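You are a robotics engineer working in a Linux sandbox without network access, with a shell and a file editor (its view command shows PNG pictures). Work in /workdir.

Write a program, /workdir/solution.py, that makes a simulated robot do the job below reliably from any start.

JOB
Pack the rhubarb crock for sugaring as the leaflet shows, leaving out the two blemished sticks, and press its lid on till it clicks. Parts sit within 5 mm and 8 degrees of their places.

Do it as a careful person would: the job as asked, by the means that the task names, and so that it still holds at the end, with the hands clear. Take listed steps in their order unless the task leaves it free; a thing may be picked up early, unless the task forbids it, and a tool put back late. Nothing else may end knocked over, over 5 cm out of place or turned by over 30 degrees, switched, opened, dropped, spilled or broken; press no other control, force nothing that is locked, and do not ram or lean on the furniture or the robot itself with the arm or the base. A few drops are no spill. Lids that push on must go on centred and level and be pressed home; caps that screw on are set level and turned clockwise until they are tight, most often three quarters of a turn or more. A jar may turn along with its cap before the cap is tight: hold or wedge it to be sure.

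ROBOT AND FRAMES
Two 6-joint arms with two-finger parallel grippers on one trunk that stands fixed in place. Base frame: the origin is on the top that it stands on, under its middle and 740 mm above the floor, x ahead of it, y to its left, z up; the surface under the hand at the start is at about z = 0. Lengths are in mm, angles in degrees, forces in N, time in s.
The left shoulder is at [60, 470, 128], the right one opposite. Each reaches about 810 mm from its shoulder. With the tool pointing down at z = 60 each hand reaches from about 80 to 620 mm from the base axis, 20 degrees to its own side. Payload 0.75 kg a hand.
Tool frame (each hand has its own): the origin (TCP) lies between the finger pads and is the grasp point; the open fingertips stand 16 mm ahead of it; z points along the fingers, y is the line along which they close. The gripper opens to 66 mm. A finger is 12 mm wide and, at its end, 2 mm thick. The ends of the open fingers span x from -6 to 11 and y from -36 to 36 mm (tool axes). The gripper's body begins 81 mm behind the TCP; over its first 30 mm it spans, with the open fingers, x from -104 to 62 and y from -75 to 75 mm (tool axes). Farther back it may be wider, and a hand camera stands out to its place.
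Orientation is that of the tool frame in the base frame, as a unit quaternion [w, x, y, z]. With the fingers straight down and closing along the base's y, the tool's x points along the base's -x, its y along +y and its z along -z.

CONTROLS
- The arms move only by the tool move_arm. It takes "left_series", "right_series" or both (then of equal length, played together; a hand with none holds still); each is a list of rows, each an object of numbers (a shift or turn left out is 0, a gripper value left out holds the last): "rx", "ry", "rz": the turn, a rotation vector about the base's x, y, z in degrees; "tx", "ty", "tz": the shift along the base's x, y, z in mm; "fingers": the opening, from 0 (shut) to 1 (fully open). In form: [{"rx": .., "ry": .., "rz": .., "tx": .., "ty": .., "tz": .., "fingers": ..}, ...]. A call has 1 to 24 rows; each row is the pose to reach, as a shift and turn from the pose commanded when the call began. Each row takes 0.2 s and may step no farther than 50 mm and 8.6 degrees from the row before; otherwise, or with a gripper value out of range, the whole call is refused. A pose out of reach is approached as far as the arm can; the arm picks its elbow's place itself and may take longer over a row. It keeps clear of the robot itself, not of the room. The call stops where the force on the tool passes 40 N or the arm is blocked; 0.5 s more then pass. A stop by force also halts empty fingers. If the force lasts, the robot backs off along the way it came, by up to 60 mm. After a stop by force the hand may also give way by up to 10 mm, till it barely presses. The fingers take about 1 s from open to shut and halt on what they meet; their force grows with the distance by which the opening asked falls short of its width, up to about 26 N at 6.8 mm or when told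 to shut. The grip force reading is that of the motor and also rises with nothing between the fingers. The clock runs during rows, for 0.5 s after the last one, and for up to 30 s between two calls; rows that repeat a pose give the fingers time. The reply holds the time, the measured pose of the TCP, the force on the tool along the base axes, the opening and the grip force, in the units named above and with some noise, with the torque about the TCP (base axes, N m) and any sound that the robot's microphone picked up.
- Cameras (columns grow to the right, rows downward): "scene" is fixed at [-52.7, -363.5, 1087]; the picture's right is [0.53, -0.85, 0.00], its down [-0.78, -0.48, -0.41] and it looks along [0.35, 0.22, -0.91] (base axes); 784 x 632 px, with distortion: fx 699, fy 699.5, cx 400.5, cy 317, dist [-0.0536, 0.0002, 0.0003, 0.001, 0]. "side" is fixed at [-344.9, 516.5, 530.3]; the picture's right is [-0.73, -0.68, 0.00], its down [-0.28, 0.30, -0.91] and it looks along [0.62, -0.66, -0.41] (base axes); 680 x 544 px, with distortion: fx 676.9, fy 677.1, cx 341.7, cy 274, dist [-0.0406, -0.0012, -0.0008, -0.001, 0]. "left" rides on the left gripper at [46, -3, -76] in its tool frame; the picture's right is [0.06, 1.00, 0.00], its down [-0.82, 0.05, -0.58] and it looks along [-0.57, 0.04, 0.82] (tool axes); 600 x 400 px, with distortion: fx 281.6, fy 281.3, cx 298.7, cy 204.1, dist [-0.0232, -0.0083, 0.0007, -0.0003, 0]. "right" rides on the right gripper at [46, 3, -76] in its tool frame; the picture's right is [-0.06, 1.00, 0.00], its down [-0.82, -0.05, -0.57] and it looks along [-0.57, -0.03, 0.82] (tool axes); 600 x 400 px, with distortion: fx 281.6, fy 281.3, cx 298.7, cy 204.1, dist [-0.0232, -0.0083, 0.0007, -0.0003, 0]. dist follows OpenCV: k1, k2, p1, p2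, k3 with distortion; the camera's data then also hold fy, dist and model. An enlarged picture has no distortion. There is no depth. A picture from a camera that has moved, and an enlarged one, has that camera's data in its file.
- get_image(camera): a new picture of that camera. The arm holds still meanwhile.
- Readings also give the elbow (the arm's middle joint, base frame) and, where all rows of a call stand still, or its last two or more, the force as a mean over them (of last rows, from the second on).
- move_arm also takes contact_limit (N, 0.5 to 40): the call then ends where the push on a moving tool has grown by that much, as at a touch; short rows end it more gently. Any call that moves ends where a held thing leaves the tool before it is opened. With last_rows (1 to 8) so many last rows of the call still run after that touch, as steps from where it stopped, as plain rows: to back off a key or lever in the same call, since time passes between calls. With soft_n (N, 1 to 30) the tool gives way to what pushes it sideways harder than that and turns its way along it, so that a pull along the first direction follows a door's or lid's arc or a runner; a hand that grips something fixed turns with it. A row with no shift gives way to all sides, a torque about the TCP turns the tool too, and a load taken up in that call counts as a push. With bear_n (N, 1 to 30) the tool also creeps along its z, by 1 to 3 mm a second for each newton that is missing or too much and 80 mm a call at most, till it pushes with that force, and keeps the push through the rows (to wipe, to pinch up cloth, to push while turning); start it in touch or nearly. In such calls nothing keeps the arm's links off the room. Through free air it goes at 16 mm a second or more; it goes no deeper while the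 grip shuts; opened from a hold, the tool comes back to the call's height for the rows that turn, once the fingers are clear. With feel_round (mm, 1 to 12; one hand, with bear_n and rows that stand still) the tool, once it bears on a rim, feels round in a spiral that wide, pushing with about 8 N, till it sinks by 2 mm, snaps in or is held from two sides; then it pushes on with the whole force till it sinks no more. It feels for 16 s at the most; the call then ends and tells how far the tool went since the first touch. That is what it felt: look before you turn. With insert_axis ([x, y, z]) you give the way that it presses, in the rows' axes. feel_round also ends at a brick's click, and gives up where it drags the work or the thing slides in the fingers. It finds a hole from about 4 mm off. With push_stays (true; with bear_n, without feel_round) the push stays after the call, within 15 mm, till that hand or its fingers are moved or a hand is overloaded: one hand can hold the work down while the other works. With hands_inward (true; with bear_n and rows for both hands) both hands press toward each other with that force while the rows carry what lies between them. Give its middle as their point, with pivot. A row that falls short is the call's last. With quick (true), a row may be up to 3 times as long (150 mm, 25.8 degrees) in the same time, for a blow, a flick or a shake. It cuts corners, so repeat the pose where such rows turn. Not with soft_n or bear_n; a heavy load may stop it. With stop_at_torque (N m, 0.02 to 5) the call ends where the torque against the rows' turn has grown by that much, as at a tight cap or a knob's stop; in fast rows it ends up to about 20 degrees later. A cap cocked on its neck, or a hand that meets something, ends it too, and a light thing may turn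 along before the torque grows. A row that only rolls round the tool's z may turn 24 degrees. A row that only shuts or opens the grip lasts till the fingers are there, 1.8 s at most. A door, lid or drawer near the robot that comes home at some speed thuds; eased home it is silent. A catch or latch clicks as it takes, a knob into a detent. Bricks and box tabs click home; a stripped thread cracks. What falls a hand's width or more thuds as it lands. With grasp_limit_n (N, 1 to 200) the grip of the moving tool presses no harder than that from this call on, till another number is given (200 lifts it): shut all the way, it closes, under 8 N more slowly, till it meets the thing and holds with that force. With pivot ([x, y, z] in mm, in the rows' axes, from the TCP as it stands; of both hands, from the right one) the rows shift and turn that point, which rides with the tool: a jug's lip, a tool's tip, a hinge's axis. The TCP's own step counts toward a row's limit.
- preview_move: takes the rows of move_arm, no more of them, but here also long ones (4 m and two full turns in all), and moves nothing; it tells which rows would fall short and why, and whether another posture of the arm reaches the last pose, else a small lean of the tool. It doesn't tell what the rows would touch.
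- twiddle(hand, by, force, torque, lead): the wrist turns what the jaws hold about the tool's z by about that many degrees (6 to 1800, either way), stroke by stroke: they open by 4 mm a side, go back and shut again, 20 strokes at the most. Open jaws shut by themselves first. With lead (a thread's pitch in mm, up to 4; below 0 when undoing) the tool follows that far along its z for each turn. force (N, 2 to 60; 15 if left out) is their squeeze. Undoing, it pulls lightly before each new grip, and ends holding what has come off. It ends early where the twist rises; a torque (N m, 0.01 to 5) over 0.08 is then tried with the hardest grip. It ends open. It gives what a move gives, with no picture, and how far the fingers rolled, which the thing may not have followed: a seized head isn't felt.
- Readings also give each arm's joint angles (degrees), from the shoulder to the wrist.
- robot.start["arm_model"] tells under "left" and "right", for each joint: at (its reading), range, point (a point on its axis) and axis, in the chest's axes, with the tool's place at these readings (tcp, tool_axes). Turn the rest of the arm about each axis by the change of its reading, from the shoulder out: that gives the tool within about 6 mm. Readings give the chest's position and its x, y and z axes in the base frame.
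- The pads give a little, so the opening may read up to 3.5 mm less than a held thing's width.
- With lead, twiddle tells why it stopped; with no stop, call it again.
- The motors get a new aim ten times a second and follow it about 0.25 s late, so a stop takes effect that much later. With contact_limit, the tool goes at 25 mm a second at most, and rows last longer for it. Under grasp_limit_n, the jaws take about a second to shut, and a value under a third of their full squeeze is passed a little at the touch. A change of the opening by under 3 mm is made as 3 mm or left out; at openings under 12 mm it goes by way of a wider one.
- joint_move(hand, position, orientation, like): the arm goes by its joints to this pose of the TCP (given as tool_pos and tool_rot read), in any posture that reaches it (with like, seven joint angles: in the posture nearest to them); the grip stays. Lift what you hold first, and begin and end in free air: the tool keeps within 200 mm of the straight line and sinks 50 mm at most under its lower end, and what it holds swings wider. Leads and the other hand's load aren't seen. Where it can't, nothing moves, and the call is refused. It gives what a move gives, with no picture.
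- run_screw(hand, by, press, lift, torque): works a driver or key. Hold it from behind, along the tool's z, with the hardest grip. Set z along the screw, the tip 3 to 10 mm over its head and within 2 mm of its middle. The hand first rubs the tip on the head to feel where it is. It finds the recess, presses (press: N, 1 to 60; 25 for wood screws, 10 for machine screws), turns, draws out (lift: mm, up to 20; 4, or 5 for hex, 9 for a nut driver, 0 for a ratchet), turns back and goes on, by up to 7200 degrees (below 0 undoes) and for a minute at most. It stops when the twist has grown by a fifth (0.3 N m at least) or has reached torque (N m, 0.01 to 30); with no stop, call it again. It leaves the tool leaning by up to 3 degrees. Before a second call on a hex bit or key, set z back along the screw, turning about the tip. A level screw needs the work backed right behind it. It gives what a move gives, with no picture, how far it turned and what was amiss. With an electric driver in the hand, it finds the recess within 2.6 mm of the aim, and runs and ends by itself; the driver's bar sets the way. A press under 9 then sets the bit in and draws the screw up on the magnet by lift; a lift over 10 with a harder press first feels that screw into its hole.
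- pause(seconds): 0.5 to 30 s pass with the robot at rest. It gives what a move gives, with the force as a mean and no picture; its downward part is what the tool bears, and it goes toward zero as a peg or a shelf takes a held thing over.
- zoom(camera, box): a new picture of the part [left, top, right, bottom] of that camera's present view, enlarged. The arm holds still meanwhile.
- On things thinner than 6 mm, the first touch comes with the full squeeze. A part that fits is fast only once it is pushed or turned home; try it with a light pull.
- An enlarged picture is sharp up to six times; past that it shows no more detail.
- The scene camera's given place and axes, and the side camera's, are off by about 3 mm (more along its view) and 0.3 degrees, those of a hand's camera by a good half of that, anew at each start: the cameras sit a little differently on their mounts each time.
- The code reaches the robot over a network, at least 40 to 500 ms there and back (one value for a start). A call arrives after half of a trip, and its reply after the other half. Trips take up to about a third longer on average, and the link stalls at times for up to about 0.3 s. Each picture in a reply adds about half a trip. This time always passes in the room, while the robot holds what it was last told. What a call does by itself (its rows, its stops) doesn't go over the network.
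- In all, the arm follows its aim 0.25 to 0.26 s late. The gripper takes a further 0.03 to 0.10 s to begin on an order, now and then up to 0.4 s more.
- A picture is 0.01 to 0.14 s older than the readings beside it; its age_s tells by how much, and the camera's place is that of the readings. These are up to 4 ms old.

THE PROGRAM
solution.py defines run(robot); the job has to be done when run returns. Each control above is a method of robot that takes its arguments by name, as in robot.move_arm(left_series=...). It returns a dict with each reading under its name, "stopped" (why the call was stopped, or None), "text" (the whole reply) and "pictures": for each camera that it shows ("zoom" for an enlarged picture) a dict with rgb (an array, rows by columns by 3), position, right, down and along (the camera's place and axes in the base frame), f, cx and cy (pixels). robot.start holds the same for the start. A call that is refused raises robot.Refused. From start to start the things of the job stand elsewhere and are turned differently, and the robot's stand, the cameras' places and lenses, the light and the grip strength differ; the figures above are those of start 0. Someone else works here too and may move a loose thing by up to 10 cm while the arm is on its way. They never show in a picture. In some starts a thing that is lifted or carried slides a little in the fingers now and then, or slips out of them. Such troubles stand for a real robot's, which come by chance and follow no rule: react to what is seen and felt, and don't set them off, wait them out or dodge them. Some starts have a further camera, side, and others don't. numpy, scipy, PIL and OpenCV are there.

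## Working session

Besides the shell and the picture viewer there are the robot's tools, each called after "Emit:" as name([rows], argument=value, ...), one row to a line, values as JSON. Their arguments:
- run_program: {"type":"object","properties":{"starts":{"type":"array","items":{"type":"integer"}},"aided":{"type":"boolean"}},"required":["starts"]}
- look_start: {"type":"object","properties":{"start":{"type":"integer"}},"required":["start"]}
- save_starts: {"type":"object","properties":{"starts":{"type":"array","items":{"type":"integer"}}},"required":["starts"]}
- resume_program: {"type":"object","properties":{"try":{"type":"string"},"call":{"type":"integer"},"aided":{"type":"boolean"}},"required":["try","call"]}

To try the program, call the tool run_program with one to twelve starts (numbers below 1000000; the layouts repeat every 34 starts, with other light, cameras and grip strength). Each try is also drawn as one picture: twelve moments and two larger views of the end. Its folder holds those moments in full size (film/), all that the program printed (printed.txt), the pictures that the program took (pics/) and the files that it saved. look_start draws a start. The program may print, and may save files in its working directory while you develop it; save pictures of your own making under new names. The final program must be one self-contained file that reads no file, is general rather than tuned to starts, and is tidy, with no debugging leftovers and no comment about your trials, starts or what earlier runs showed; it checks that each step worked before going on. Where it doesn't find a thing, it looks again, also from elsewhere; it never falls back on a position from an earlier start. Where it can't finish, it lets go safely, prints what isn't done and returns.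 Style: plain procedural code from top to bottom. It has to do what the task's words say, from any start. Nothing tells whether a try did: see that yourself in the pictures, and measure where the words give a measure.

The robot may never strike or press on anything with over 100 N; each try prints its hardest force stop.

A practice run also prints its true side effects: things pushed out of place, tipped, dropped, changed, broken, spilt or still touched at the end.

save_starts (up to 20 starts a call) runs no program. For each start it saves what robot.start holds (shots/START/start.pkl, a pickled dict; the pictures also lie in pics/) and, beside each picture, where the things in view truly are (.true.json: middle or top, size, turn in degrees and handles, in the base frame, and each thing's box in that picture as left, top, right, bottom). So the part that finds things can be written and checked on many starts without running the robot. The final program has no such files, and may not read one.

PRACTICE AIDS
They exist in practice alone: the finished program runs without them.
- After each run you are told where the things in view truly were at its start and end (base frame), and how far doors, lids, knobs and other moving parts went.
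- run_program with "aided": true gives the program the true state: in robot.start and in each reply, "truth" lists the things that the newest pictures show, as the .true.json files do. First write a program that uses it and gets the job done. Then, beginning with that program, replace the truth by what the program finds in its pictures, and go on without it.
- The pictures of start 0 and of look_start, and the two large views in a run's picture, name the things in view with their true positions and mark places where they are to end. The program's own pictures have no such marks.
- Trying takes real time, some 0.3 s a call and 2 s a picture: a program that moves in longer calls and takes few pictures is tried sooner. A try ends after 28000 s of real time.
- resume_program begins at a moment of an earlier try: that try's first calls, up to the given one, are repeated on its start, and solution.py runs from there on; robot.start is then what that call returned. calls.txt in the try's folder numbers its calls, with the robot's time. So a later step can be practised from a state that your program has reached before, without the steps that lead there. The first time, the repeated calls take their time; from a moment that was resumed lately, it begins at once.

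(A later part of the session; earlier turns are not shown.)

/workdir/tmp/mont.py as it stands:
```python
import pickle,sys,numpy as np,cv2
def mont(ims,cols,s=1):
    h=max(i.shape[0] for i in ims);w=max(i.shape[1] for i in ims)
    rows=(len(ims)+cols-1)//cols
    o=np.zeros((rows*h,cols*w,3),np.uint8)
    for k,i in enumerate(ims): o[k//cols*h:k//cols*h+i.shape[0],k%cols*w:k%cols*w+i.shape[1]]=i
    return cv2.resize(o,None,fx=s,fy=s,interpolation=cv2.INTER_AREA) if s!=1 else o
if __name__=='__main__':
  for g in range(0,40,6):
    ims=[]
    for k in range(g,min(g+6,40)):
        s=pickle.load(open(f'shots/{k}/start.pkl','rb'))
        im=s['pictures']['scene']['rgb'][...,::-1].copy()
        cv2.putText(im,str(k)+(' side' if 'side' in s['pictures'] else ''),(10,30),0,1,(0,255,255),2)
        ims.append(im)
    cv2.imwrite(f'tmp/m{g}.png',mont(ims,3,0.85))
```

```bash
cd /workdir && ls -la . src tmp runs && cat mk.sh && cat src/10_head.py src/20_geom.py src/30_arm.py
```

```text
.:
total 68
drwxr-xr-x  9 agent agent  4096 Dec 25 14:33 .
drwxr-xr-x 22 root  root   4096 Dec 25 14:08 ..
drwxr-xr-x  2 agent agent  4096 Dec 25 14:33 __pycache__
-rwxr-xr-x  1 agent agent    90 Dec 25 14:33 mk.sh
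drwxr-xr-x  2 agent agent  4096 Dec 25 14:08 pics
drwxr-xr-x  8 agent agent  4096 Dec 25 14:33 runs
drwxr-xr-x 42 agent agent  4096 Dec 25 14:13 shots
-rw-r--r--  1 agent agent 26875 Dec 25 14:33 solution.py
drwxr-xr-x  2 agent agent  4096 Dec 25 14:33 src
drwxr-xr-x  3 agent agent  4096 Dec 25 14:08 start0
drwxr-xr-x  2 agent agent  4096 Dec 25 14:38 tmp

runs:
total 32
drwxr-xr-x 8 agent agent 4096 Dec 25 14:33 .
drwxr-xr-x 9 agent agent 4096 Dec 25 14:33 ..
drwxr-xr-x 4 agent agent 4096 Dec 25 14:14 003_start2
drwxr-xr-x 4 agent agent 4096 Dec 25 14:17 004_start2
drwxr-xr-x 4 agent agent 4096 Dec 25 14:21 005_start38
drwxr-xr-x 4 agent agent 4096 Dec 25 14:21 005_start4
drwxr-xr-x 4 agent agent 4096 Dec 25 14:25 006_start2
drwxr-xr-x 4 agent agent 4096 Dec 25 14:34 007_start2

src:
total 40
drwxr-xr-x 2 agent agent  4096 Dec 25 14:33 .
drwxr-xr-x 9 agent agent  4096 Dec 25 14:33 ..
-rw-r--r-- 1 agent agent  1311 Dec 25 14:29 10_head.py
-rw-r--r-- 1 agent agent  2049 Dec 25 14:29 20_geom.py
-rw-r--r-- 1 agent agent  3801 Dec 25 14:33 30_arm.py
-rw-r--r-- 1 agent agent  4002 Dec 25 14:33 40_motion.py
-rw-r--r-- 1 agent agent 11439 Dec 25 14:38 50_pics.py
-rw-r--r-- 1 agent agent   532 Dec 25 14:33 55_body.py

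tmp:
total 27136
drwxr-xr-x 2 agent agent    4096 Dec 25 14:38 .
drwxr-xr-x 9 agent agent    4096 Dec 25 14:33 ..
-rw-r--r-- 1 agent agent 3741980 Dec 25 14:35 a.png
-rw-r--r-- 1 agent agent 4112152 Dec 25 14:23 b.png
-rw-r--r-- 1 agent agent    2065 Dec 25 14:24 base0.py
-rw-r--r-- 1 agent agent    3184 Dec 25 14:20 cal.py
-rw-r--r-- 1 agent agent    1985 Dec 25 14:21 cal2.py
-rw-r--r-- 1 agent agent    1403 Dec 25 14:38 cal3.py
-rw-r--r-- 1 agent agent    2426 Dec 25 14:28 col.py
-rw-r--r-- 1 agent agent    1522 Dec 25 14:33 dev.py
-rw-r--r-- 1 agent agent    2162 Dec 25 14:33 exp1.py
-rw-r--r-- 1 agent agent 3016991 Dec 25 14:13 m0.png
-rw-r--r-- 1 agent agent 3067061 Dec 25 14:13 m12.png
-rw-r--r-- 1 agent agent 2856329 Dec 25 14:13 m18.png
-rw-r--r-- 1 agent agent 3017808 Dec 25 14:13 m24.png
-rw-r--r-- 1 agent agent 2961535 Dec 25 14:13 m30.png
-rw-r--r-- 1 agent agent 2018537 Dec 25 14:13 m36.png
-rw-r--r-- 1 agent agent 2918609 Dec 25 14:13 m6.png
-rw-r--r-- 1 agent agent     338 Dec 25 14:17 mm.py
-rw-r--r-- 1 agent agent     767 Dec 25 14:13 mont.py
-rw-r--r-- 1 agent agent    1342 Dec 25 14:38 off.py
-rw-r--r-- 1 agent agent    1404 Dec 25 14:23 plan.py
-rw-r--r-- 1 agent agent     920 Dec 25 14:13 tab.py
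-rw-r--r-- 1 agent agent    1669 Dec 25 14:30 tips.py
#!/bin/sh
cd /workdir; cat src/*.py "$@" > solution.py; python3 -m py_compile solution.py
"""Packs the rhubarb crock: drain grid, two crossed layers of four sound sticks, weight, lid.

Lengths are in mm and angles in degrees. Poses are 4 x 4 matrices in the base frame. The
pose of a part lies at the middle of its underside. The arms' readings are off by several
mm and degrees, so each arm's errors are first fitted to pictures from its hand camera.
"""
from types import SimpleNamespace

import cv2
import numpy as np
from scipy.optimize import least_squares
from scipy.spatial.transform import Rotation

# Parts.
CROCK_WIDTH, CROCK_HEIGHT, CROCK_WALL, CROCK_FLOOR = 113.0, 56.0, 3.5, 4.0
GRID_WIDTH, GRID_THICK, GRID_PITCH, STEM_TOP, STEM_RADIUS = 99.0, 6.0, 13.0, 70.0, 5.0
STICK_LENGTH, STICK_WIDTH, STICK_HEIGHT = 97.0, 21.0, 18.0
WEIGHT_WIDTH, WEIGHT_THICK, HUB_TOP, HUB_RADIUS = 94.0, 4.0, 21.0, 14.0
LID_WIDTH, LID_SKIRT, KNOB_TOP, KNOB_RADIUS = 121.0, 12.0, 58.0, 15.0
BOARD_LENGTH, BOARD_WIDTH, BOARD_THICK = 290.0, 250.0, 8.0

# Robot.
FULL_OPENING, TIP = 66.0, 16.0
DOWN = np.diag([-1.0, 1.0, -1.0, 1.0])
JOINT_LOW = np.array([-170.0, -98.0, 14.0, -100.0, 8.0, -167.0])
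JOINT_HIGH = np.array([170.0, 66.0, 168.0, 100.0, 121.0, 167.0])

# What is known of the robot and the bench; run() fills it in.
W = SimpleNamespace()


class Trouble(Exception):
    """A step that did not work."""


# ---------------------------------------------------------------- geometry

def frame(rot=None, pos=(0, 0, 0)):
    pose = np.eye(4)
    if rot is not None:
        pose[:3, :3] = rot
    pose[:3, 3] = pos
    return pose


def shift(x=0.0, y=0.0, z=0.0):
    return frame(None, (x, y, z))


def turn(x=0.0, y=0.0, z=0.0):
    """The turn by a rotation vector."""
    return frame(cv2.Rodrigues(np.radians(np.array([x, y, z], float)))[0])


def upright(x, y, z, yaw):
    return shift(x, y, z) @ turn(z=yaw)


def inverse(pose):
    return frame(pose[:3, :3].T, -pose[:3, :3].T @ pose[:3, 3])


def carry(pose, points):
    return np.asarray(points, float) @ pose[:3, :3].T + pose[:3, 3]


def nudged(pose, step):
    """The pose, shifted by step[:3] and turned on the spot by step[3:], in base axes."""
    return frame(turn(*step[3:])[:3, :3] @ pose[:3, :3], pose[:3, 3] + step[:3])


def gap(start, end):
    """The step that nudges start to end."""
    rot = Rotation.from_matrix(end[:3, :3] @ start[:3, :3].T).as_rotvec(degrees=True)
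    return np.r_[end[:3, 3] - start[:3, 3], rot]


def yaw_of(pose):
    return np.degrees(np.arctan2(pose[1, 0], pose[0, 0]))


def tilt_of(pose):
    return np.degrees(np.arccos(min(1.0, abs(pose[2, 2]))))


def wrap(angle, period=360.0):
    return (angle + period / 2) % period - period / 2


def apart(a, b):
    """The level distance between two poses."""
    return np.linalg.norm(a[:2, 3] - b[:2, 3])


def outline(length, width, radius, z, steps=5):
    """The corners of a level, rounded rectangle, anticlockwise."""
    points = []
    for k, (sx, sy) in enumerate(((1, 1), (-1, 1), (-1, -1), (1, -1))):
        for a in np.radians(90 * k + np.linspace(0, 90, steps)):
            points.append((sx * (length / 2 - radius) + radius * np.cos(a),
                           sy * (width / 2 - radius) + radius * np.sin(a), z))
    return np.array(points)


def slab(length, width, radius, low, high):
    return np.vstack([outline(length, width, radius, low), outline(length, width, radius, high)])


# ---------------------------------------------------------------- arm model

# How far the true arm may differ from its model: six joint zeros, the sag of three joints
# (degrees per N m), the shoulder's place and tilt, two link lengths, the hand's place on
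# the wrist, and the camera's place and turn on the hand.
ERROR_SPREAD = np.r_[1.0, 1.0, 1.0, 2.0, 2.0, 4.0, 0.1, 0.15, 0.4, 4.0, 4.0, 3.0, 0.3, 0.3,
                     1.5, 1.5, 1.5, 1.5, 2.5, 1.2, 1.2, 1.2, 0.15, 0.15, 0.15]
NO_ERROR = np.zeros(len(ERROR_SPREAD))


def new_arm(name):
    start = W.robot.start
    model = start['arm_model'][name]
    shoulder, elbow, wrist = (np.array(model['point'][k]) for k in (1, 3, 5))
    side = np.sign(model['axis'][0][2])
    upper = elbow - shoulder
    outward = np.radians(side * model['at'][0])
    lean = np.degrees(np.arctan2(upper[:2] @ (np.cos(outward), np.sin(outward)), upper[2]))
    arm = SimpleNamespace(
        name=name, shoulder=shoulder + start['chest position'], bend=lean - model['at'][1],
        upper=np.linalg.norm(upper), fore=np.linalg.norm(wrist - elbow),
        hand=np.linalg.norm(np.array(model['tcp']) - wrist),
        error=NO_ERROR.copy(), lag=np.zeros(6), sightings=[], load=None)
    arm.mount = inverse(read_pose(arm)) @ camera_pose(start['pictures'][name])
    return arm


def read_pose(arm):
    w, x, y, z = W.reply[arm.name + '_tool_rot']
    return frame(Rotation.from_quat([x, y, z, w]).as_matrix(), W.reply[arm.name + '_tool_pos'])


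def tool_at(arm, joints, error=NO_ERROR):
    """Forward kinematics, with the arm's errors if they are given."""
    levers = np.sin(np.radians([joints[1] + arm.bend, joints[1] + joints[2],
                                joints[1] + joints[2] + joints[4]]))
    q = joints + error[:6]
    q[[1, 2, 4]] += error[6:9] * (np.array([[5.4, 3.2, 0.7], [0, 3.2, 0.7], [0, 0, 0.7]]) @ levers)
    return (shift(*(arm.shoulder + error[9:12])) @ turn(*error[12:14]) @ turn(z=q[0])
            @ turn(y=q[1] + arm.bend) @ shift(z=arm.upper + error[14])
            @ turn(y=q[2] - arm.bend) @ shift(z=arm.fore + error[15])
            @ turn(z=q[3]) @ turn(y=q[4]) @ turn(z=q[5])
            @ shift(error[16], error[17], arm.hand + error[18]))


def joints_for(arm, pose):
    """Inverse kinematics, elbow up; out of reach the elbow comes out straight."""
    x, y, z = pose[:3, 3] - arm.hand * pose[:3, 2] - arm.shoulder
    out = np.hypot(x, y)
    cosine = (out ** 2 + z ** 2 - arm.upper ** 2 - arm.fore ** 2) / (2 * arm.upper * arm.fore)
    fold = np.arccos(np.clip(cosine, -1, 1))
    rise = np.arctan2(out, z) - np.arctan2(arm.fore * np.sin(fold), arm.upper + arm.fore * np.cos(fold))
    waist, rise, fold = np.degrees([np.arctan2(y, x), rise, fold])
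    r = (turn(z=waist) @ turn(y=rise + fold)).T @ pose
    wrist = np.degrees([np.arctan2(r[1, 2], r[0, 2]), np.arccos(np.clip(r[2, 2], -1, 1)),
                        np.arctan2(r[2, 1], -r[2, 0])])
    return np.r_[waist, rise - arm.bend, fold + arm.bend, wrist]


def true_of(arm, reading):
    return tool_at(arm, joints_for(arm, reading), arm.error)


def tool_pose(arm):
    return true_of(arm, read_pose(arm))


def reading_for(arm, pose):
    """What the arm reads when its tool truly is at the pose."""
    reading = pose
    for _ in range(3):
        joints = joints_for(arm, reading)
        reading = pose @ inverse(tool_at(arm, joints, arm.error)) @ tool_at(arm, joints)
    return reading


def joint_room(arm, pose):
    """Degrees left to the nearest joint limit; below zero the pose is out of reach."""
    joints = joints_for(arm, pose) - arm.error[:6]
    low = JOINT_LOW + [0, 0, arm.bend, 0, 0, 0]
    return min((joints - low).min(), (JOINT_HIGH - joints).min())


def camera_mount(arm, error):
    return nudged(arm.mount, error[19:25])
```

```bash
cd /workdir && cat src/40_motion.py src/50_pics.py src/55_body.py
```

```text
# ---------------------------------------------------------------- motion

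# Friction lets each joint lag its aim by up to this many degrees.
JOINT_PLAY = np.array([0.15, 0.65, 0.35, 0.15, 0.18, 0.12])
ROW_KEYS = ('tx', 'ty', 'tz', 'rx', 'ry', 'rz')


def lean_of(pose):
    """The level rotation vector that takes a tool pointing down to the pose's direction."""
    axis = np.cross([0, 0, -1], pose[:3, 2])
    size = np.linalg.norm(axis)
    return axis * np.degrees(np.arctan2(size, -pose[2, 2])) / max(size, 1e-9)


def polar(arm, pose):
    """Bearing, radius and height round the shoulder, the lean, and the roll from the bearing."""
    x, y = pose[:2, 3] - arm.shoulder[:2]
    bearing, lean = np.degrees(np.arctan2(y, x)), lean_of(pose)
    roll = wrap(yaw_of(turn(*-lean) @ pose @ DOWN) - bearing)
    return np.r_[bearing, np.hypot(x, y), pose[2, 3], lean[:2], roll]


def from_polar(arm, p):
    place = arm.shoulder[:2] + p[1] * np.array([np.cos(np.radians(p[0])), np.sin(np.radians(p[0]))])
    return shift(*place, p[2]) @ turn(p[3], p[4]) @ turn(z=p[0] + p[5]) @ DOWN


def line(start, end, stride=20.0):
    """Poses along a straight line."""
    step = gap(start, end)
    count = int(max(1, np.ceil(np.linalg.norm(step[:3]) / stride), np.ceil(np.linalg.norm(step[3:]) / 5)))
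    return [nudged(start, step * (k + 1) / count) for k in range(count)]


def arc(arm, start, end):
    """Poses round the shoulder, easing in and out; the wrist never rolls through its stop."""
    a, b = polar(arm, start), polar(arm, end)
    shift_mm = np.linalg.norm([np.radians(b[0] - a[0]) * max(a[1], b[1]), b[1] - a[1], b[2] - a[2]])
    turn_deg = np.linalg.norm([b[3] - a[3], b[4] - a[4], b[0] + b[5] - a[0] - a[5]])
    count = int(max(2, np.ceil(shift_mm / 36) + 2, np.ceil(turn_deg / 7.2) + 2))
    speed = np.minimum(np.minimum(np.arange(count), np.arange(count)[::-1]) + 1, 3)
    return [from_polar(arm, a + (b - a) * s) for s in np.cumsum(speed) / speed.sum()]


def send(arm, rows, **options):
    W.reply = W.robot.move_arm(**{arm.name + '_series': rows}, **options)
    return W.reply['stopped']


def follow(arm, poses, opening=None, **options):
    """Moves the tool through true poses, taking up the joints' play. Returns why it stopped."""
    for first in range(0, len(poses), 24):
        start = read_pose(arm)
        joints = joints_for(arm, start)
        ahead, rows = np.zeros(6), []
        for pose in poses[first:first + 24]:
            before, joints = joints, joints_for(arm, reading_for(arm, pose))
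            way = np.sign(joints - before)
            wanted = way * np.maximum(0.75 * JOINT_PLAY - way * arm.lag, 0)
            ahead = np.where(np.abs(joints - before) > 0.04, wanted, ahead)
            row = dict(zip(ROW_KEYS, map(float, gap(start, tool_at(arm, joints + ahead)))))
            if opening is not None:
                row['fingers'] = opening / FULL_OPENING
            rows.append(row)
        stopped = send(arm, rows, **options)
        missed = joints + ahead - joints_for(arm, read_pose(arm))
        arm.lag = np.zeros(6) if stopped else np.clip(arm.lag + missed, -JOINT_PLAY, JOINT_PLAY)
        if stopped:
            return stopped
    return None


def settle(arm, goal, within=0.7, tries=6):
    """Corrects the tool's pose until it is at the goal; gives up where something resists."""
    for attempt in range(tries + 1):
        miss = gap(tool_pose(arm), goal)
        if np.hypot(*miss[:2]) < within and abs(miss[2]) < 1.5 * within and np.abs(miss[3:]).max() < within:
            return True
        if attempt < tries and follow(arm, line(tool_pose(arm), goal)):
            break
    return False


def slide(arm, goal, stride=20.0, opening=None, **options):
    return follow(arm, line(tool_pose(arm), goal, stride), opening, **options)


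def width(arm):
    return W.reply[arm.name + '_width']


def set_fingers(arm, opening, **options):
    send(arm, [{'fingers': opening / FULL_OPENING}], **options)
    return width(arm)


# ---------------------------------------------------------------- pictures

def camera_pose(picture):
    axes = np.c_[picture['right'], picture['down'], picture['along']]
    return frame(Rotation.from_matrix(axes).as_matrix(), picture['position'])


def view_of(picture, arm=None):
    """An undistorted picture with its camera's true pose and its colour measures."""
    lens = np.array([[picture['f'], 0, picture['cx']],
                     [0, picture.get('fy', picture['f']), picture['cy']], [0, 0, 1]])
    rgb = np.ascontiguousarray(picture['rgb'])
    if picture.get('dist') is not None:
        rgb = cv2.undistort(rgb, lens, np.array(picture['dist'], float))
    view = SimpleNamespace(rgb=rgb.astype(np.float32), lens=lens, pose=camera_pose(picture), arm=arm,
                           clear=np.ones(rgb.shape[:2], np.uint8))
    soft = np.log(cv2.GaussianBlur(view.rgb, (0, 0), 0.8) + 5)
    view.red, view.blue, view.light = soft[..., 0] - soft[..., 1], soft[..., 2] - soft[..., 1], soft[..., 1]
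    if arm:
        view.joints = joints_for(arm, view.pose @ inverse(arm.mount))
        place_camera(view)
        for side in (-1, 1):
            hide(view, carry(view.tool, finger_corners(side, width(arm) - 2)))
    return view


def place_camera(view):
    view.tool = tool_at(view.arm, view.joints, view.arm.error)
    view.pose = view.tool @ camera_mount(view.arm, view.arm.error)


def project(view, points, camera=None):
    seen = carry(inverse(view.pose if camera is None else camera), points) @ view.lens.T
    return seen[..., :2] / np.maximum(seen[..., 2:], 1.0)


def ground(view, pixels, z):
    """Where the pixels' rays meet the level z."""
    pixels = np.atleast_2d(pixels)
    rays = np.c_[pixels, np.ones(len(pixels))] @ np.linalg.inv(view.lens).T @ view.pose[:3, :3].T
    return view.pose[:3, 3] + rays * (z - view.pose[2, 3]) / rays[:, 2:]


def silhouette(view, points):
    mask = np.zeros_like(view.clear)
    hull = cv2.convexHull(np.clip(project(view, points), -2e4, 2e4).astype(np.int32))
    return cv2.fillConvexPoly(mask, hull, 1)


def hide(view, points):
    """Marks the part of the picture that a convex thing covers."""
    view.clear[silhouette(view, points) > 0] = 0


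def look(source, points=None):
    """A picture from an arm's or a fixed camera, enlarged on the points if they are given."""
    arm = None if isinstance(source, str) else source
    name = arm.name if arm else source
    if points is None:
        return view_of(W.robot.get_image(camera=name)['pictures'][name], arm)
    first = W.robot.start['pictures'][name]
    pose = tool_pose(arm) @ camera_mount(arm, arm.error) if arm else camera_pose(first)
    seen = carry(inverse(pose), points)
    seen = seen[:, :2] / np.maximum(seen[:, 2:], 1.0)
    seen *= 1 + first.get('dist', [0])[0] * np.minimum((seen ** 2).sum(1, keepdims=True), 2)
    pixels = seen * first['f'] + (first['cx'], first['cy'])
    size = np.array(first['rgb'].shape[1::-1])
    low, high = np.clip(pixels.min(0), 0, size), np.clip(pixels.max(0), 0, size)
    span = size * np.clip(((high - low) / size).max(), 1 / 6, 0.98)
    corner = np.clip((low + high - span) / 2, 0, size - span)
    box = [int(v) for v in np.r_[corner, corner + span]]
    return view_of(W.robot.zoom(camera=name, box=box)['pictures']['zoom'], arm)


def sample(image, pixels):
    pixels = np.asarray(pixels, np.float32)
    return cv2.remap(image, pixels[..., 0], pixels[..., 1], cv2.INTER_LINEAR)


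def colour(view, kind):
    """The pixels that have the colour of a kind of part."""
    red, blue = view.red, view.blue
    if kind == 'stick':
        mask = red > 0.4
    elif kind == 'weight':
        mask = (red - blue > 0.35) & (red > 0.0) & (red < 0.45)
    elif kind == 'grid':
        mask = (red - blue > -0.04) & (red < 0.3) & (blue > -0.35) & (view.light > np.median(view.light))
    else:
        mask = (blue < -0.35) & (red < -0.08)
    return mask.astype(np.float32)


# ---------------------------------------------------------------- fitting shapes to pictures

STICK_SECTION = np.array([(9.5, 0), (10.5, 9), (7.8, 15.3), (0, 18), (-7.8, 15.3), (-10.5, 9), (-9.5, 0)])
HOLES = np.array([(i * GRID_PITCH, j * GRID_PITCH, GRID_THICK)
                  for i in range(-3, 4) for j in range(-3, 4) if i or j])
PLATES = {'grid': (GRID_WIDTH, GRID_WIDTH, 9.0, GRID_THICK),
          'weight': (WEIGHT_WIDTH, WEIGHT_WIDTH, 1.0, WEIGHT_THICK),
          'lid': (LID_WIDTH, LID_WIDTH, 1.0, LID_SKIRT),
          'board': (BOARD_LENGTH, BOARD_WIDTH, 12.0, BOARD_THICK)}
LEVEL = np.array([50.0, 50.0, 0, 0, 0, 30.0])


def plate_edges(kind, eye):
    """Points on a plate's silhouette as seen from the eye, and the edges' directions there."""
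    length, breadth, radius, height = PLATES[kind]
    points, ways = [], []
    for k in range(4):
        side = turn(z=90 * k)
        out, half = ((length, breadth) if k % 2 == 0 else (breadth, length))
        z = 0.0 if eye @ side[:3, 0] > out / 2 else height
        along = np.linspace(-1, 1, 24) * (half / 2 - radius - 3)
        points.append(carry(side, np.c_[np.full(24, out / 2), along, np.full(24, z)]))
        ways.append(np.tile(side[:3, 1], (24, 1)))
    return np.vstack(points), np.vstack(ways)


def stick_edges(eye):
    """The same for the red skin of a stick, which lies along its x axis."""
    a, b = STICK_SECTION, np.roll(STICK_SECTION, -1, 0)
    facing = np.cross(np.c_[eye[1:] - a, 0 * a[:, 0]], np.c_[b - a, 0 * a[:, 0]])[:, 2] > 0
    along = np.linspace(-1, 1, 24) * (STICK_LENGTH / 2 - 2)
    points, ways = [], []
    for k in range(len(a)):
        if facing[k] != facing[k - 1]:
            points += [(x, *a[k]) for x in along]
            ways += [(-1 if facing[k] else 1, 0, 0)] * len(along)
        if facing[k]:
            for end in (-1, 1):
                points += [(end * STICK_LENGTH / 2, *(a[k] + s * (b[k] - a[k]))) for s in (0.25, 0.75)]
                ways += [(0, *(-end * (b[k] - a[k]) / np.linalg.norm(b[k] - a[k])))] * 2
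    return np.array(points), np.array(ways)


def edge_normals(view, pose, points, ways):
    """The points' pixels, the outward normals there, and the pixels to a millimetre."""
    world = carry(pose, points)
    pixels = project(view, world)
    along = project(view, carry(pose, points + ways)) - pixels
    along /= np.linalg.norm(along, axis=1, keepdims=True) + 1e-9
    depth = (world - view.pose[:3, 3]) @ view.pose[:3, 2]
    return pixels, np.c_[-along[:, 1], along[:, 0]], view.lens[0, 0] / np.maximum(depth, 1.0)


def trace_edges(view, kind, pose, mask, reach):
    """Finds the mask's border within reach mm of the part's expected silhouette."""
    eye = carry(inverse(pose), view.pose[:3, 3])
    points, ways = stick_edges(eye) if kind == 'stick' else plate_edges(kind, eye)
    pixels, normals, scale = edge_normals(view, pose, points, ways)
    steps = np.linspace(-1, 1, 61) * np.maximum(reach * scale, 3)[:, None]
    rays = pixels[:, None] + steps[..., None] * normals[:, None]
    inside = sample(mask, rays)
    clear = sample(view.clear.astype(np.float32), rays) > 0.99
    leaves = (inside[:, :-1] >= 0.5) & (inside[:, 1:] < 0.5) & clear[:, :-1] & clear[:, 1:]
    nearest = np.where(leaves, np.abs(np.arange(60) - 29.5), np.inf).argmin(1)
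    rows = np.arange(len(points))
    found = leaves[rows, nearest]
    met = (rays[rows, nearest] + rays[rows, nearest + 1]) / 2
    return SimpleNamespace(view=view, points=points[found], pixels=met[found], normals=normals[found],
                           scale=scale[found], expected=max(clear[:, 30].sum(), 0.4 * len(points)))


def find_holes(view, pose):
    """Matches the grid's holes to the dark dots in the picture."""
    pixels, _, scale = edge_normals(view, pose, HOLES, np.tile([1.0, 0, 0], (len(HOLES), 1)))
    size = 2 * int(3.5 * scale.max()) + 3
    around = cv2.morphologyEx(view.light, cv2.MORPH_CLOSE, np.ones((size, size), np.uint8))
    _, _, boxes, middles = cv2.connectedComponentsWithStats((around - view.light > 0.3).astype(np.uint8))
    area = boxes[:, 4] / np.median(scale) ** 2
    middles = middles[(area > 3) & (area < 22) & (boxes[:, 4] > 0.55 * boxes[:, 2] * boxes[:, 3])]
    middles = np.vstack([middles, [-1e3, -1e3]])
    distance = np.linalg.norm(pixels[:, None] - middles, axis=2)
    found = (distance.min(1) < 4 * scale) & (sample(view.clear, pixels[None])[0] > 0)
    return SimpleNamespace(view=view, points=np.repeat(HOLES[found], 2, 0),
                           pixels=np.repeat(middles[distance.argmin(1)][found], 2, 0),
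                           normals=np.tile(np.eye(2), (found.sum(), 1)),
                           scale=np.repeat(scale[found], 2), expected=2 * len(HOLES))


def misfit(sighting, pose, camera=None):
    """How far, in mm, each matched point lies from where the pose puts it."""
    pixels = project(sighting.view, carry(pose, sighting.points), camera)
    return ((pixels - sighting.pixels) * sighting.normals).sum(1) / sighting.scale


def solve_pose(sighting, guess, freedom, noise):
    """The best pose near the guess; freedom is the spread of its six shifts and turns."""
    def moved(x):
        return guess @ nudged(np.eye(4), x * freedom)

    def residuals(x):
        return np.r_[misfit(sighting, moved(x)) / noise, x]

    return moved(least_squares(residuals, np.zeros(6), loss='soft_l1', diff_step=None, max_nfev=30).x)


def fit_part(view, kind, guess, freedom=LEVEL, reach=8.0):
    """Refines a part's pose from its outline. Returns the pose, the share of the outline
    that agrees with it, and the matched points."""
    mask, pose = cv2.GaussianBlur(colour(view, kind), (0, 0), 0.7), guess
    for gate in (reach, reach, reach / 2, 2.0):
        sighting = trace_edges(view, kind, pose, mask, gate)
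        if len(sighting.points) < 12:
            return guess, 0.0, sighting
        pose = solve_pose(sighting, guess, freedom, max(gate / 8, 0.4))
    if kind == 'grid':
        for _ in range(2):
            holes = find_holes(view, pose)
            if len(holes.points) >= 30:
                sighting, pose = holes, solve_pose(holes, guess, freedom, 0.2)
    limit = np.maximum(1.0, 1.2 / sighting.scale)
    return pose, (np.abs(misfit(sighting, pose)) < limit).sum() / sighting.expected, sighting


def calibrate(arm):
    """Fits the arm's errors, and the places of the parts that it saw, to all its sightings."""
    marks = list({id(s.mark): s.mark for s in arm.sightings}.values())
    count = len(ERROR_SPREAD)
    spread = np.concatenate([ERROR_SPREAD] + [mark.freedom for mark in marks])

    def poses(x):
        steps = (x * spread)[count:].reshape(-1, 6)
        return {id(mark): nudged(mark.guess, step) for mark, step in zip(marks, steps)}

    def residuals(x):
        error, placed, out = x[:count] * ERROR_SPREAD, poses(x), [x]
        mount = camera_mount(arm, error)
        for s in arm.sightings:
            miss = misfit(s, placed[id(s.mark)], tool_at(arm, s.view.joints, error) @ mount)
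            out.append(miss / np.sqrt(1 + np.abs(miss) / s.noise) / s.noise * np.sqrt(12 / len(miss)))
        return np.concatenate(out)

    start = np.r_[arm.error / ERROR_SPREAD, np.zeros(6 * len(marks))]
    x = least_squares(residuals, start, method='lm', max_nfev=12 * len(start)).x
    arm.error = x[:count] * ERROR_SPREAD
    for mark in marks:
        mark.pose = poses(x)[id(mark)]
    for s in arm.sightings:
        place_camera(s.view)


# ---------------------------------------------------------------- the hand's shape

FINGER_X = 2.3
# Up a finger from its tip: height, half width, and the inner and outer face's setback.
FINGER_PROFILE = np.array([(0, 6, 0, 2), (30, 18, 2, 15), (45, 24, 3.5, 21), (60, 31, 4.5, 25), (76, 34, 5, 27)])


def finger_corners(side, opening):
    return np.array([(FINGER_X + end * half, side * (opening / 2 + back), TIP - height)
                     for height, half, *backs in FINGER_PROFILE for back in backs for end in (-1, 1)])
```

```bash
cd /workdir && cat tmp/dev.py tmp/exp1.py tmp/off.py tmp/mm.py tmp/plan.py
```

```text
# development helpers
import pickle, time, os
LOG=[]
def say(*a):
    with open('dev.txt','a') as f: print(*a,file=f)
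np.set_printoptions(precision=2,suppress=True,linewidth=200)
class Spy:
    def __init__(s,r): s._r=r; s.start=r.start; s.Refused=r.Refused; s.n=0; s.truth={}
    def __getattr__(s,name):
        f=getattr(s._r,name)
        def g(**k):
            r=f(**k); s.n+=1
            if r.get('truth'): s.truth=r['truth']
            LOG.append((s.n,name,k,{a:b for a,b in r.items() if a!='pictures'}))
            return r
        return g
_view_of=view_of
VIEWS=[]
def view_of(picture,arm=None):
    v=_view_of(picture,arm)
    q={k:x for k,x in picture.items() if k!='rgb'}
    q.update(jpg=cv2.imencode('.jpg',np.ascontiguousarray(picture['rgb'][...,::-1]),[1,98])[1],call=getattr(W.robot,'n',0),arm=arm.name if arm else None,reply={a:b for a,b in W.reply.items() if a not in('pictures','truth','text')})
    if arm: q.update(error=arm.error.copy(),mount=arm.mount,load=None if arm.load is None else dict(vars(arm.load)))
    import inspect
    q['where']=[f.function for f in inspect.stack()[1:5]]
    VIEWS.append(q); v.index=len(VIEWS)-1
    return v
def dump():
    pickle.dump(dict(log=LOG,views=VIEWS,start={a:b for a,b in W.robot.start.items() if a!='pictures'}),open('log.pkl','wb'))
def truth(n,src=None):
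    return [upright(t['centre'][0],t['centre'][1],t['foot_top_z'][0],t['yaw']) for t in (src or W.robot.start['truth']) if t['name']==n]
def ps(T): return np.r_[T[:3,3],yaw_of(T),tilt_of(T)]
def goto(arm,T,**k):
    s=follow(arm,arc(arm,tool_pose(arm),T),**k)
    if s: say('stopped',s)
def viewpose(arm,P,yaw,z,ahead=14,side=0):
    T=upright(P[0],P[1],z,yaw)@shift(46-(z+76-P[2])*np.tan(np.radians(ahead)),side,0)@DOWN
    return T
def body(robot):
    W.robot=Spy(robot); W.reply=robot.start
    R=new_arm('right'); L=new_arm('left')
    g=truth('drain grid')[0]; c=truth('glass crock')[0]
    goto(L,upright(330,450,250,0)@DOWN)
    mark=SimpleNamespace(guess=g,pose=g,freedom=np.array([1,1,0,0,0,.5]))
    az=polar(R,g@DOWN)[0]
    for roll,z in ((0,170),(110,150),(-110,190),(-50,130)):
        T=viewpose(R,g[:3,3],az+roll,z,20); goto(R,T)
        v=look(R,carry(g,slab(150,150,1,0,6)))
        p,q,s=fit_part(v,'grid',mark.pose,np.array([50,50,10,4,4,30.]),25)
        s.mark=mark; s.noise=.15; R.sightings.append(s); t=time.process_time(); calibrate(R)
        say('grid',gap(g,p),q,len(s.points),time.process_time()-t,[round(float(np.std(misfit(s,mark.pose))),2) for s in R.sightings]); say(R.error)
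    # crock pictures
    az=polar(R,c@DOWN)[0]
    cy=az+wrap(yaw_of(c)-az,90)
    for roll,side in ((0,0),(-90,80)):
        goto(R,viewpose(R,c[:3,3]+[0,0,56],cy+roll,200,16,side)); look(R,carry(c,slab(135,135,1,0,56)))
    # finger depth: closed fingers 15 mm from the wall, then lengthwise
    for yaw in (cy,cy+90):
        T=upright(c[0,3],c[1,3],0,cy)@shift(0,38 if yaw==cy else 33,0)@turn(z=yaw-cy)@shift(FINGER_X,0,0)
        goto(R,shift(z=110)@T@DOWN,opening=0)
        for zt in (60,45,35,25,15):
            G=shift(z=zt+TIP)@T@DOWN; slide(R,G); ok=settle(R,G)
            v=look('side',carry(c,slab(140,140,1,0,70)))
            say(zt,ok,gap(tool_pose(R),G),W.robot.n,[t for t in W.robot.truth if t['name']=='glass crock'],W.reply['right_force'])
        slide(R,shift(z=110)@T@DOWN)
        c=(truth('glass crock',W.robot.truth) or [c])[0]
    s=truth('sound rhubarb stick')[1]
    goto(R,upright(s[0,3],s[1,3],130,yaw_of(s))@shift(-150,0,0)@DOWN,opening=66)
    slide(R,upright(s[0,3],s[1,3],50,yaw_of(s))@shift(-150,0,0)@DOWN)
    look(R,carry(s,slab(110,30,1,0,18)))
def run(robot):
    try: body(robot)
    finally: dump()
import pickle,glob,sys,numpy as np
sys.path.insert(0,'/workdir/tmp')
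exec(''.join(open(f).read() for f in sorted(glob.glob('/workdir/src/*.py'))))
np.set_printoptions(precision=2,suppress=True,linewidth=200)
from mont import mont
def load_start(k):
    W.robot=SimpleNamespace(start=pickle.load(open(f'/workdir/shots/{k}/start.pkl','rb'))); W.reply=W.robot.start
def ps(T): return np.r_[T[:3,3],yaw_of(T),tilt_of(T)]
def tpose(t): return upright(t['centre'][0],t['centre'][1],t['foot_top_z'][0],t['yaw'])
def load_run(d):
    D=pickle.load(open(d+'/log.pkl','rb')); st=D['start']
    import json
    st['pictures']={n:json.load(open(f'{d}/pics/000_{n}.json')) for n in ('left','right')}
    W.robot=SimpleNamespace(start=st); W.reply=st
    D['arms']={n:new_arm(n) for n in ('left','right')}
    return D
def get_view(D,i,error=None):
    q=D['views'][i]; W.reply=q['reply']; arm=D['arms'].get(q['arm'])
    if arm:
        arm.error=q['error'] if error is None else error; arm.mount=q['mount']; arm.load=SimpleNamespace(**q['load']) if q['load'] else None
    return view_of(dict(q,rgb=cv2.imdecode(q['jpg'],1)[...,::-1]),arm)
def bgr(v): return np.ascontiguousarray(v.rgb[...,::-1].astype(np.uint8))
def draw(im,v,P,col=(0,255,255),closed=True):
    cv2.polylines(im,[np.round(project(v,P)*16).astype(np.int32)],closed,col,1,cv2.LINE_AA,4)
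import sys,glob,cv2
sys.path.insert(0,'/workdir/tmp')
from mont import mont
# usage: mm.py out cols scale files...
out,cols,s=sys.argv[1],int(sys.argv[2]),float(sys.argv[3])
ims=[]
for f in sys.argv[4:]:
    i=cv2.imread(f); cv2.putText(i,f.split('/')[-1][:-4],(5,22),0,0.8,(0,255,255),2); ims.append(i)
cv2.imwrite(out,mont(ims,cols,s))
import json,glob,pickle,numpy as np,cv2
from mont import mont
def things(k):
    th={}
    for kk in (k,k+34):
      for f in glob.glob(f'/workdir/shots/{kk}/pics/*.true.json'):
        for t in json.load(open(f))['things']:
            if not any(u['name']==t['name'] and np.hypot(*np.subtract(u['centre'],t['centre'])[:2])<5 for u in th.values()): th[len(th)]=t
    return list(th.values())
if __name__=='__main__':
  ims=[]
  s=.3
  names=set()
  for k in range(34):
    im=np.full((230,370,3),255,np.uint8)
    px=lambda p:(int((520-p[1])*s*16),int((720-p[0])*s*16))
    for t in things(k):
        names.add((t['name'],tuple(t['size'])))
        c=np.array(t['centre'][:2]);a=np.radians(t['yaw']);R=np.array([[np.cos(a),-np.sin(a)],[np.sin(a),np.cos(a)]])
        P=c+(np.array([[1,1],[1,-1],[-1,-1],[-1,1]])*t['size'][:2]/2)@R.T
        col={'sound':(0,0,255),'blemi':(0,60,100),'glass':(255,0,0),'drain':(128,128,128)}.get(t['name'][:5],(0,160,0))
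        cv2.polylines(im,[np.array([px(p) for p in P])],True,col,1,cv2.LINE_AA,4)
    for y in (470,-470): cv2.circle(im,px((60,y)),int(590*s*16),(200,200,200),1,cv2.LINE_AA,4);cv2.circle(im,px((60,y)),int(100*s*16),(0,0,0),1,cv2.LINE_AA,4)
    cv2.circle(im,px((0,0)),int(30*s*16),(0,0,0),1,cv2.LINE_AA,4)
    cv2.putText(im,str(k),(3,20),0,.7,(0,0,0),2); im[:,-1]=0;im[-1]=0
    ims.append(im)
  cv2.imwrite('tmp/a.png',mont(ims,5)); print(names)
```

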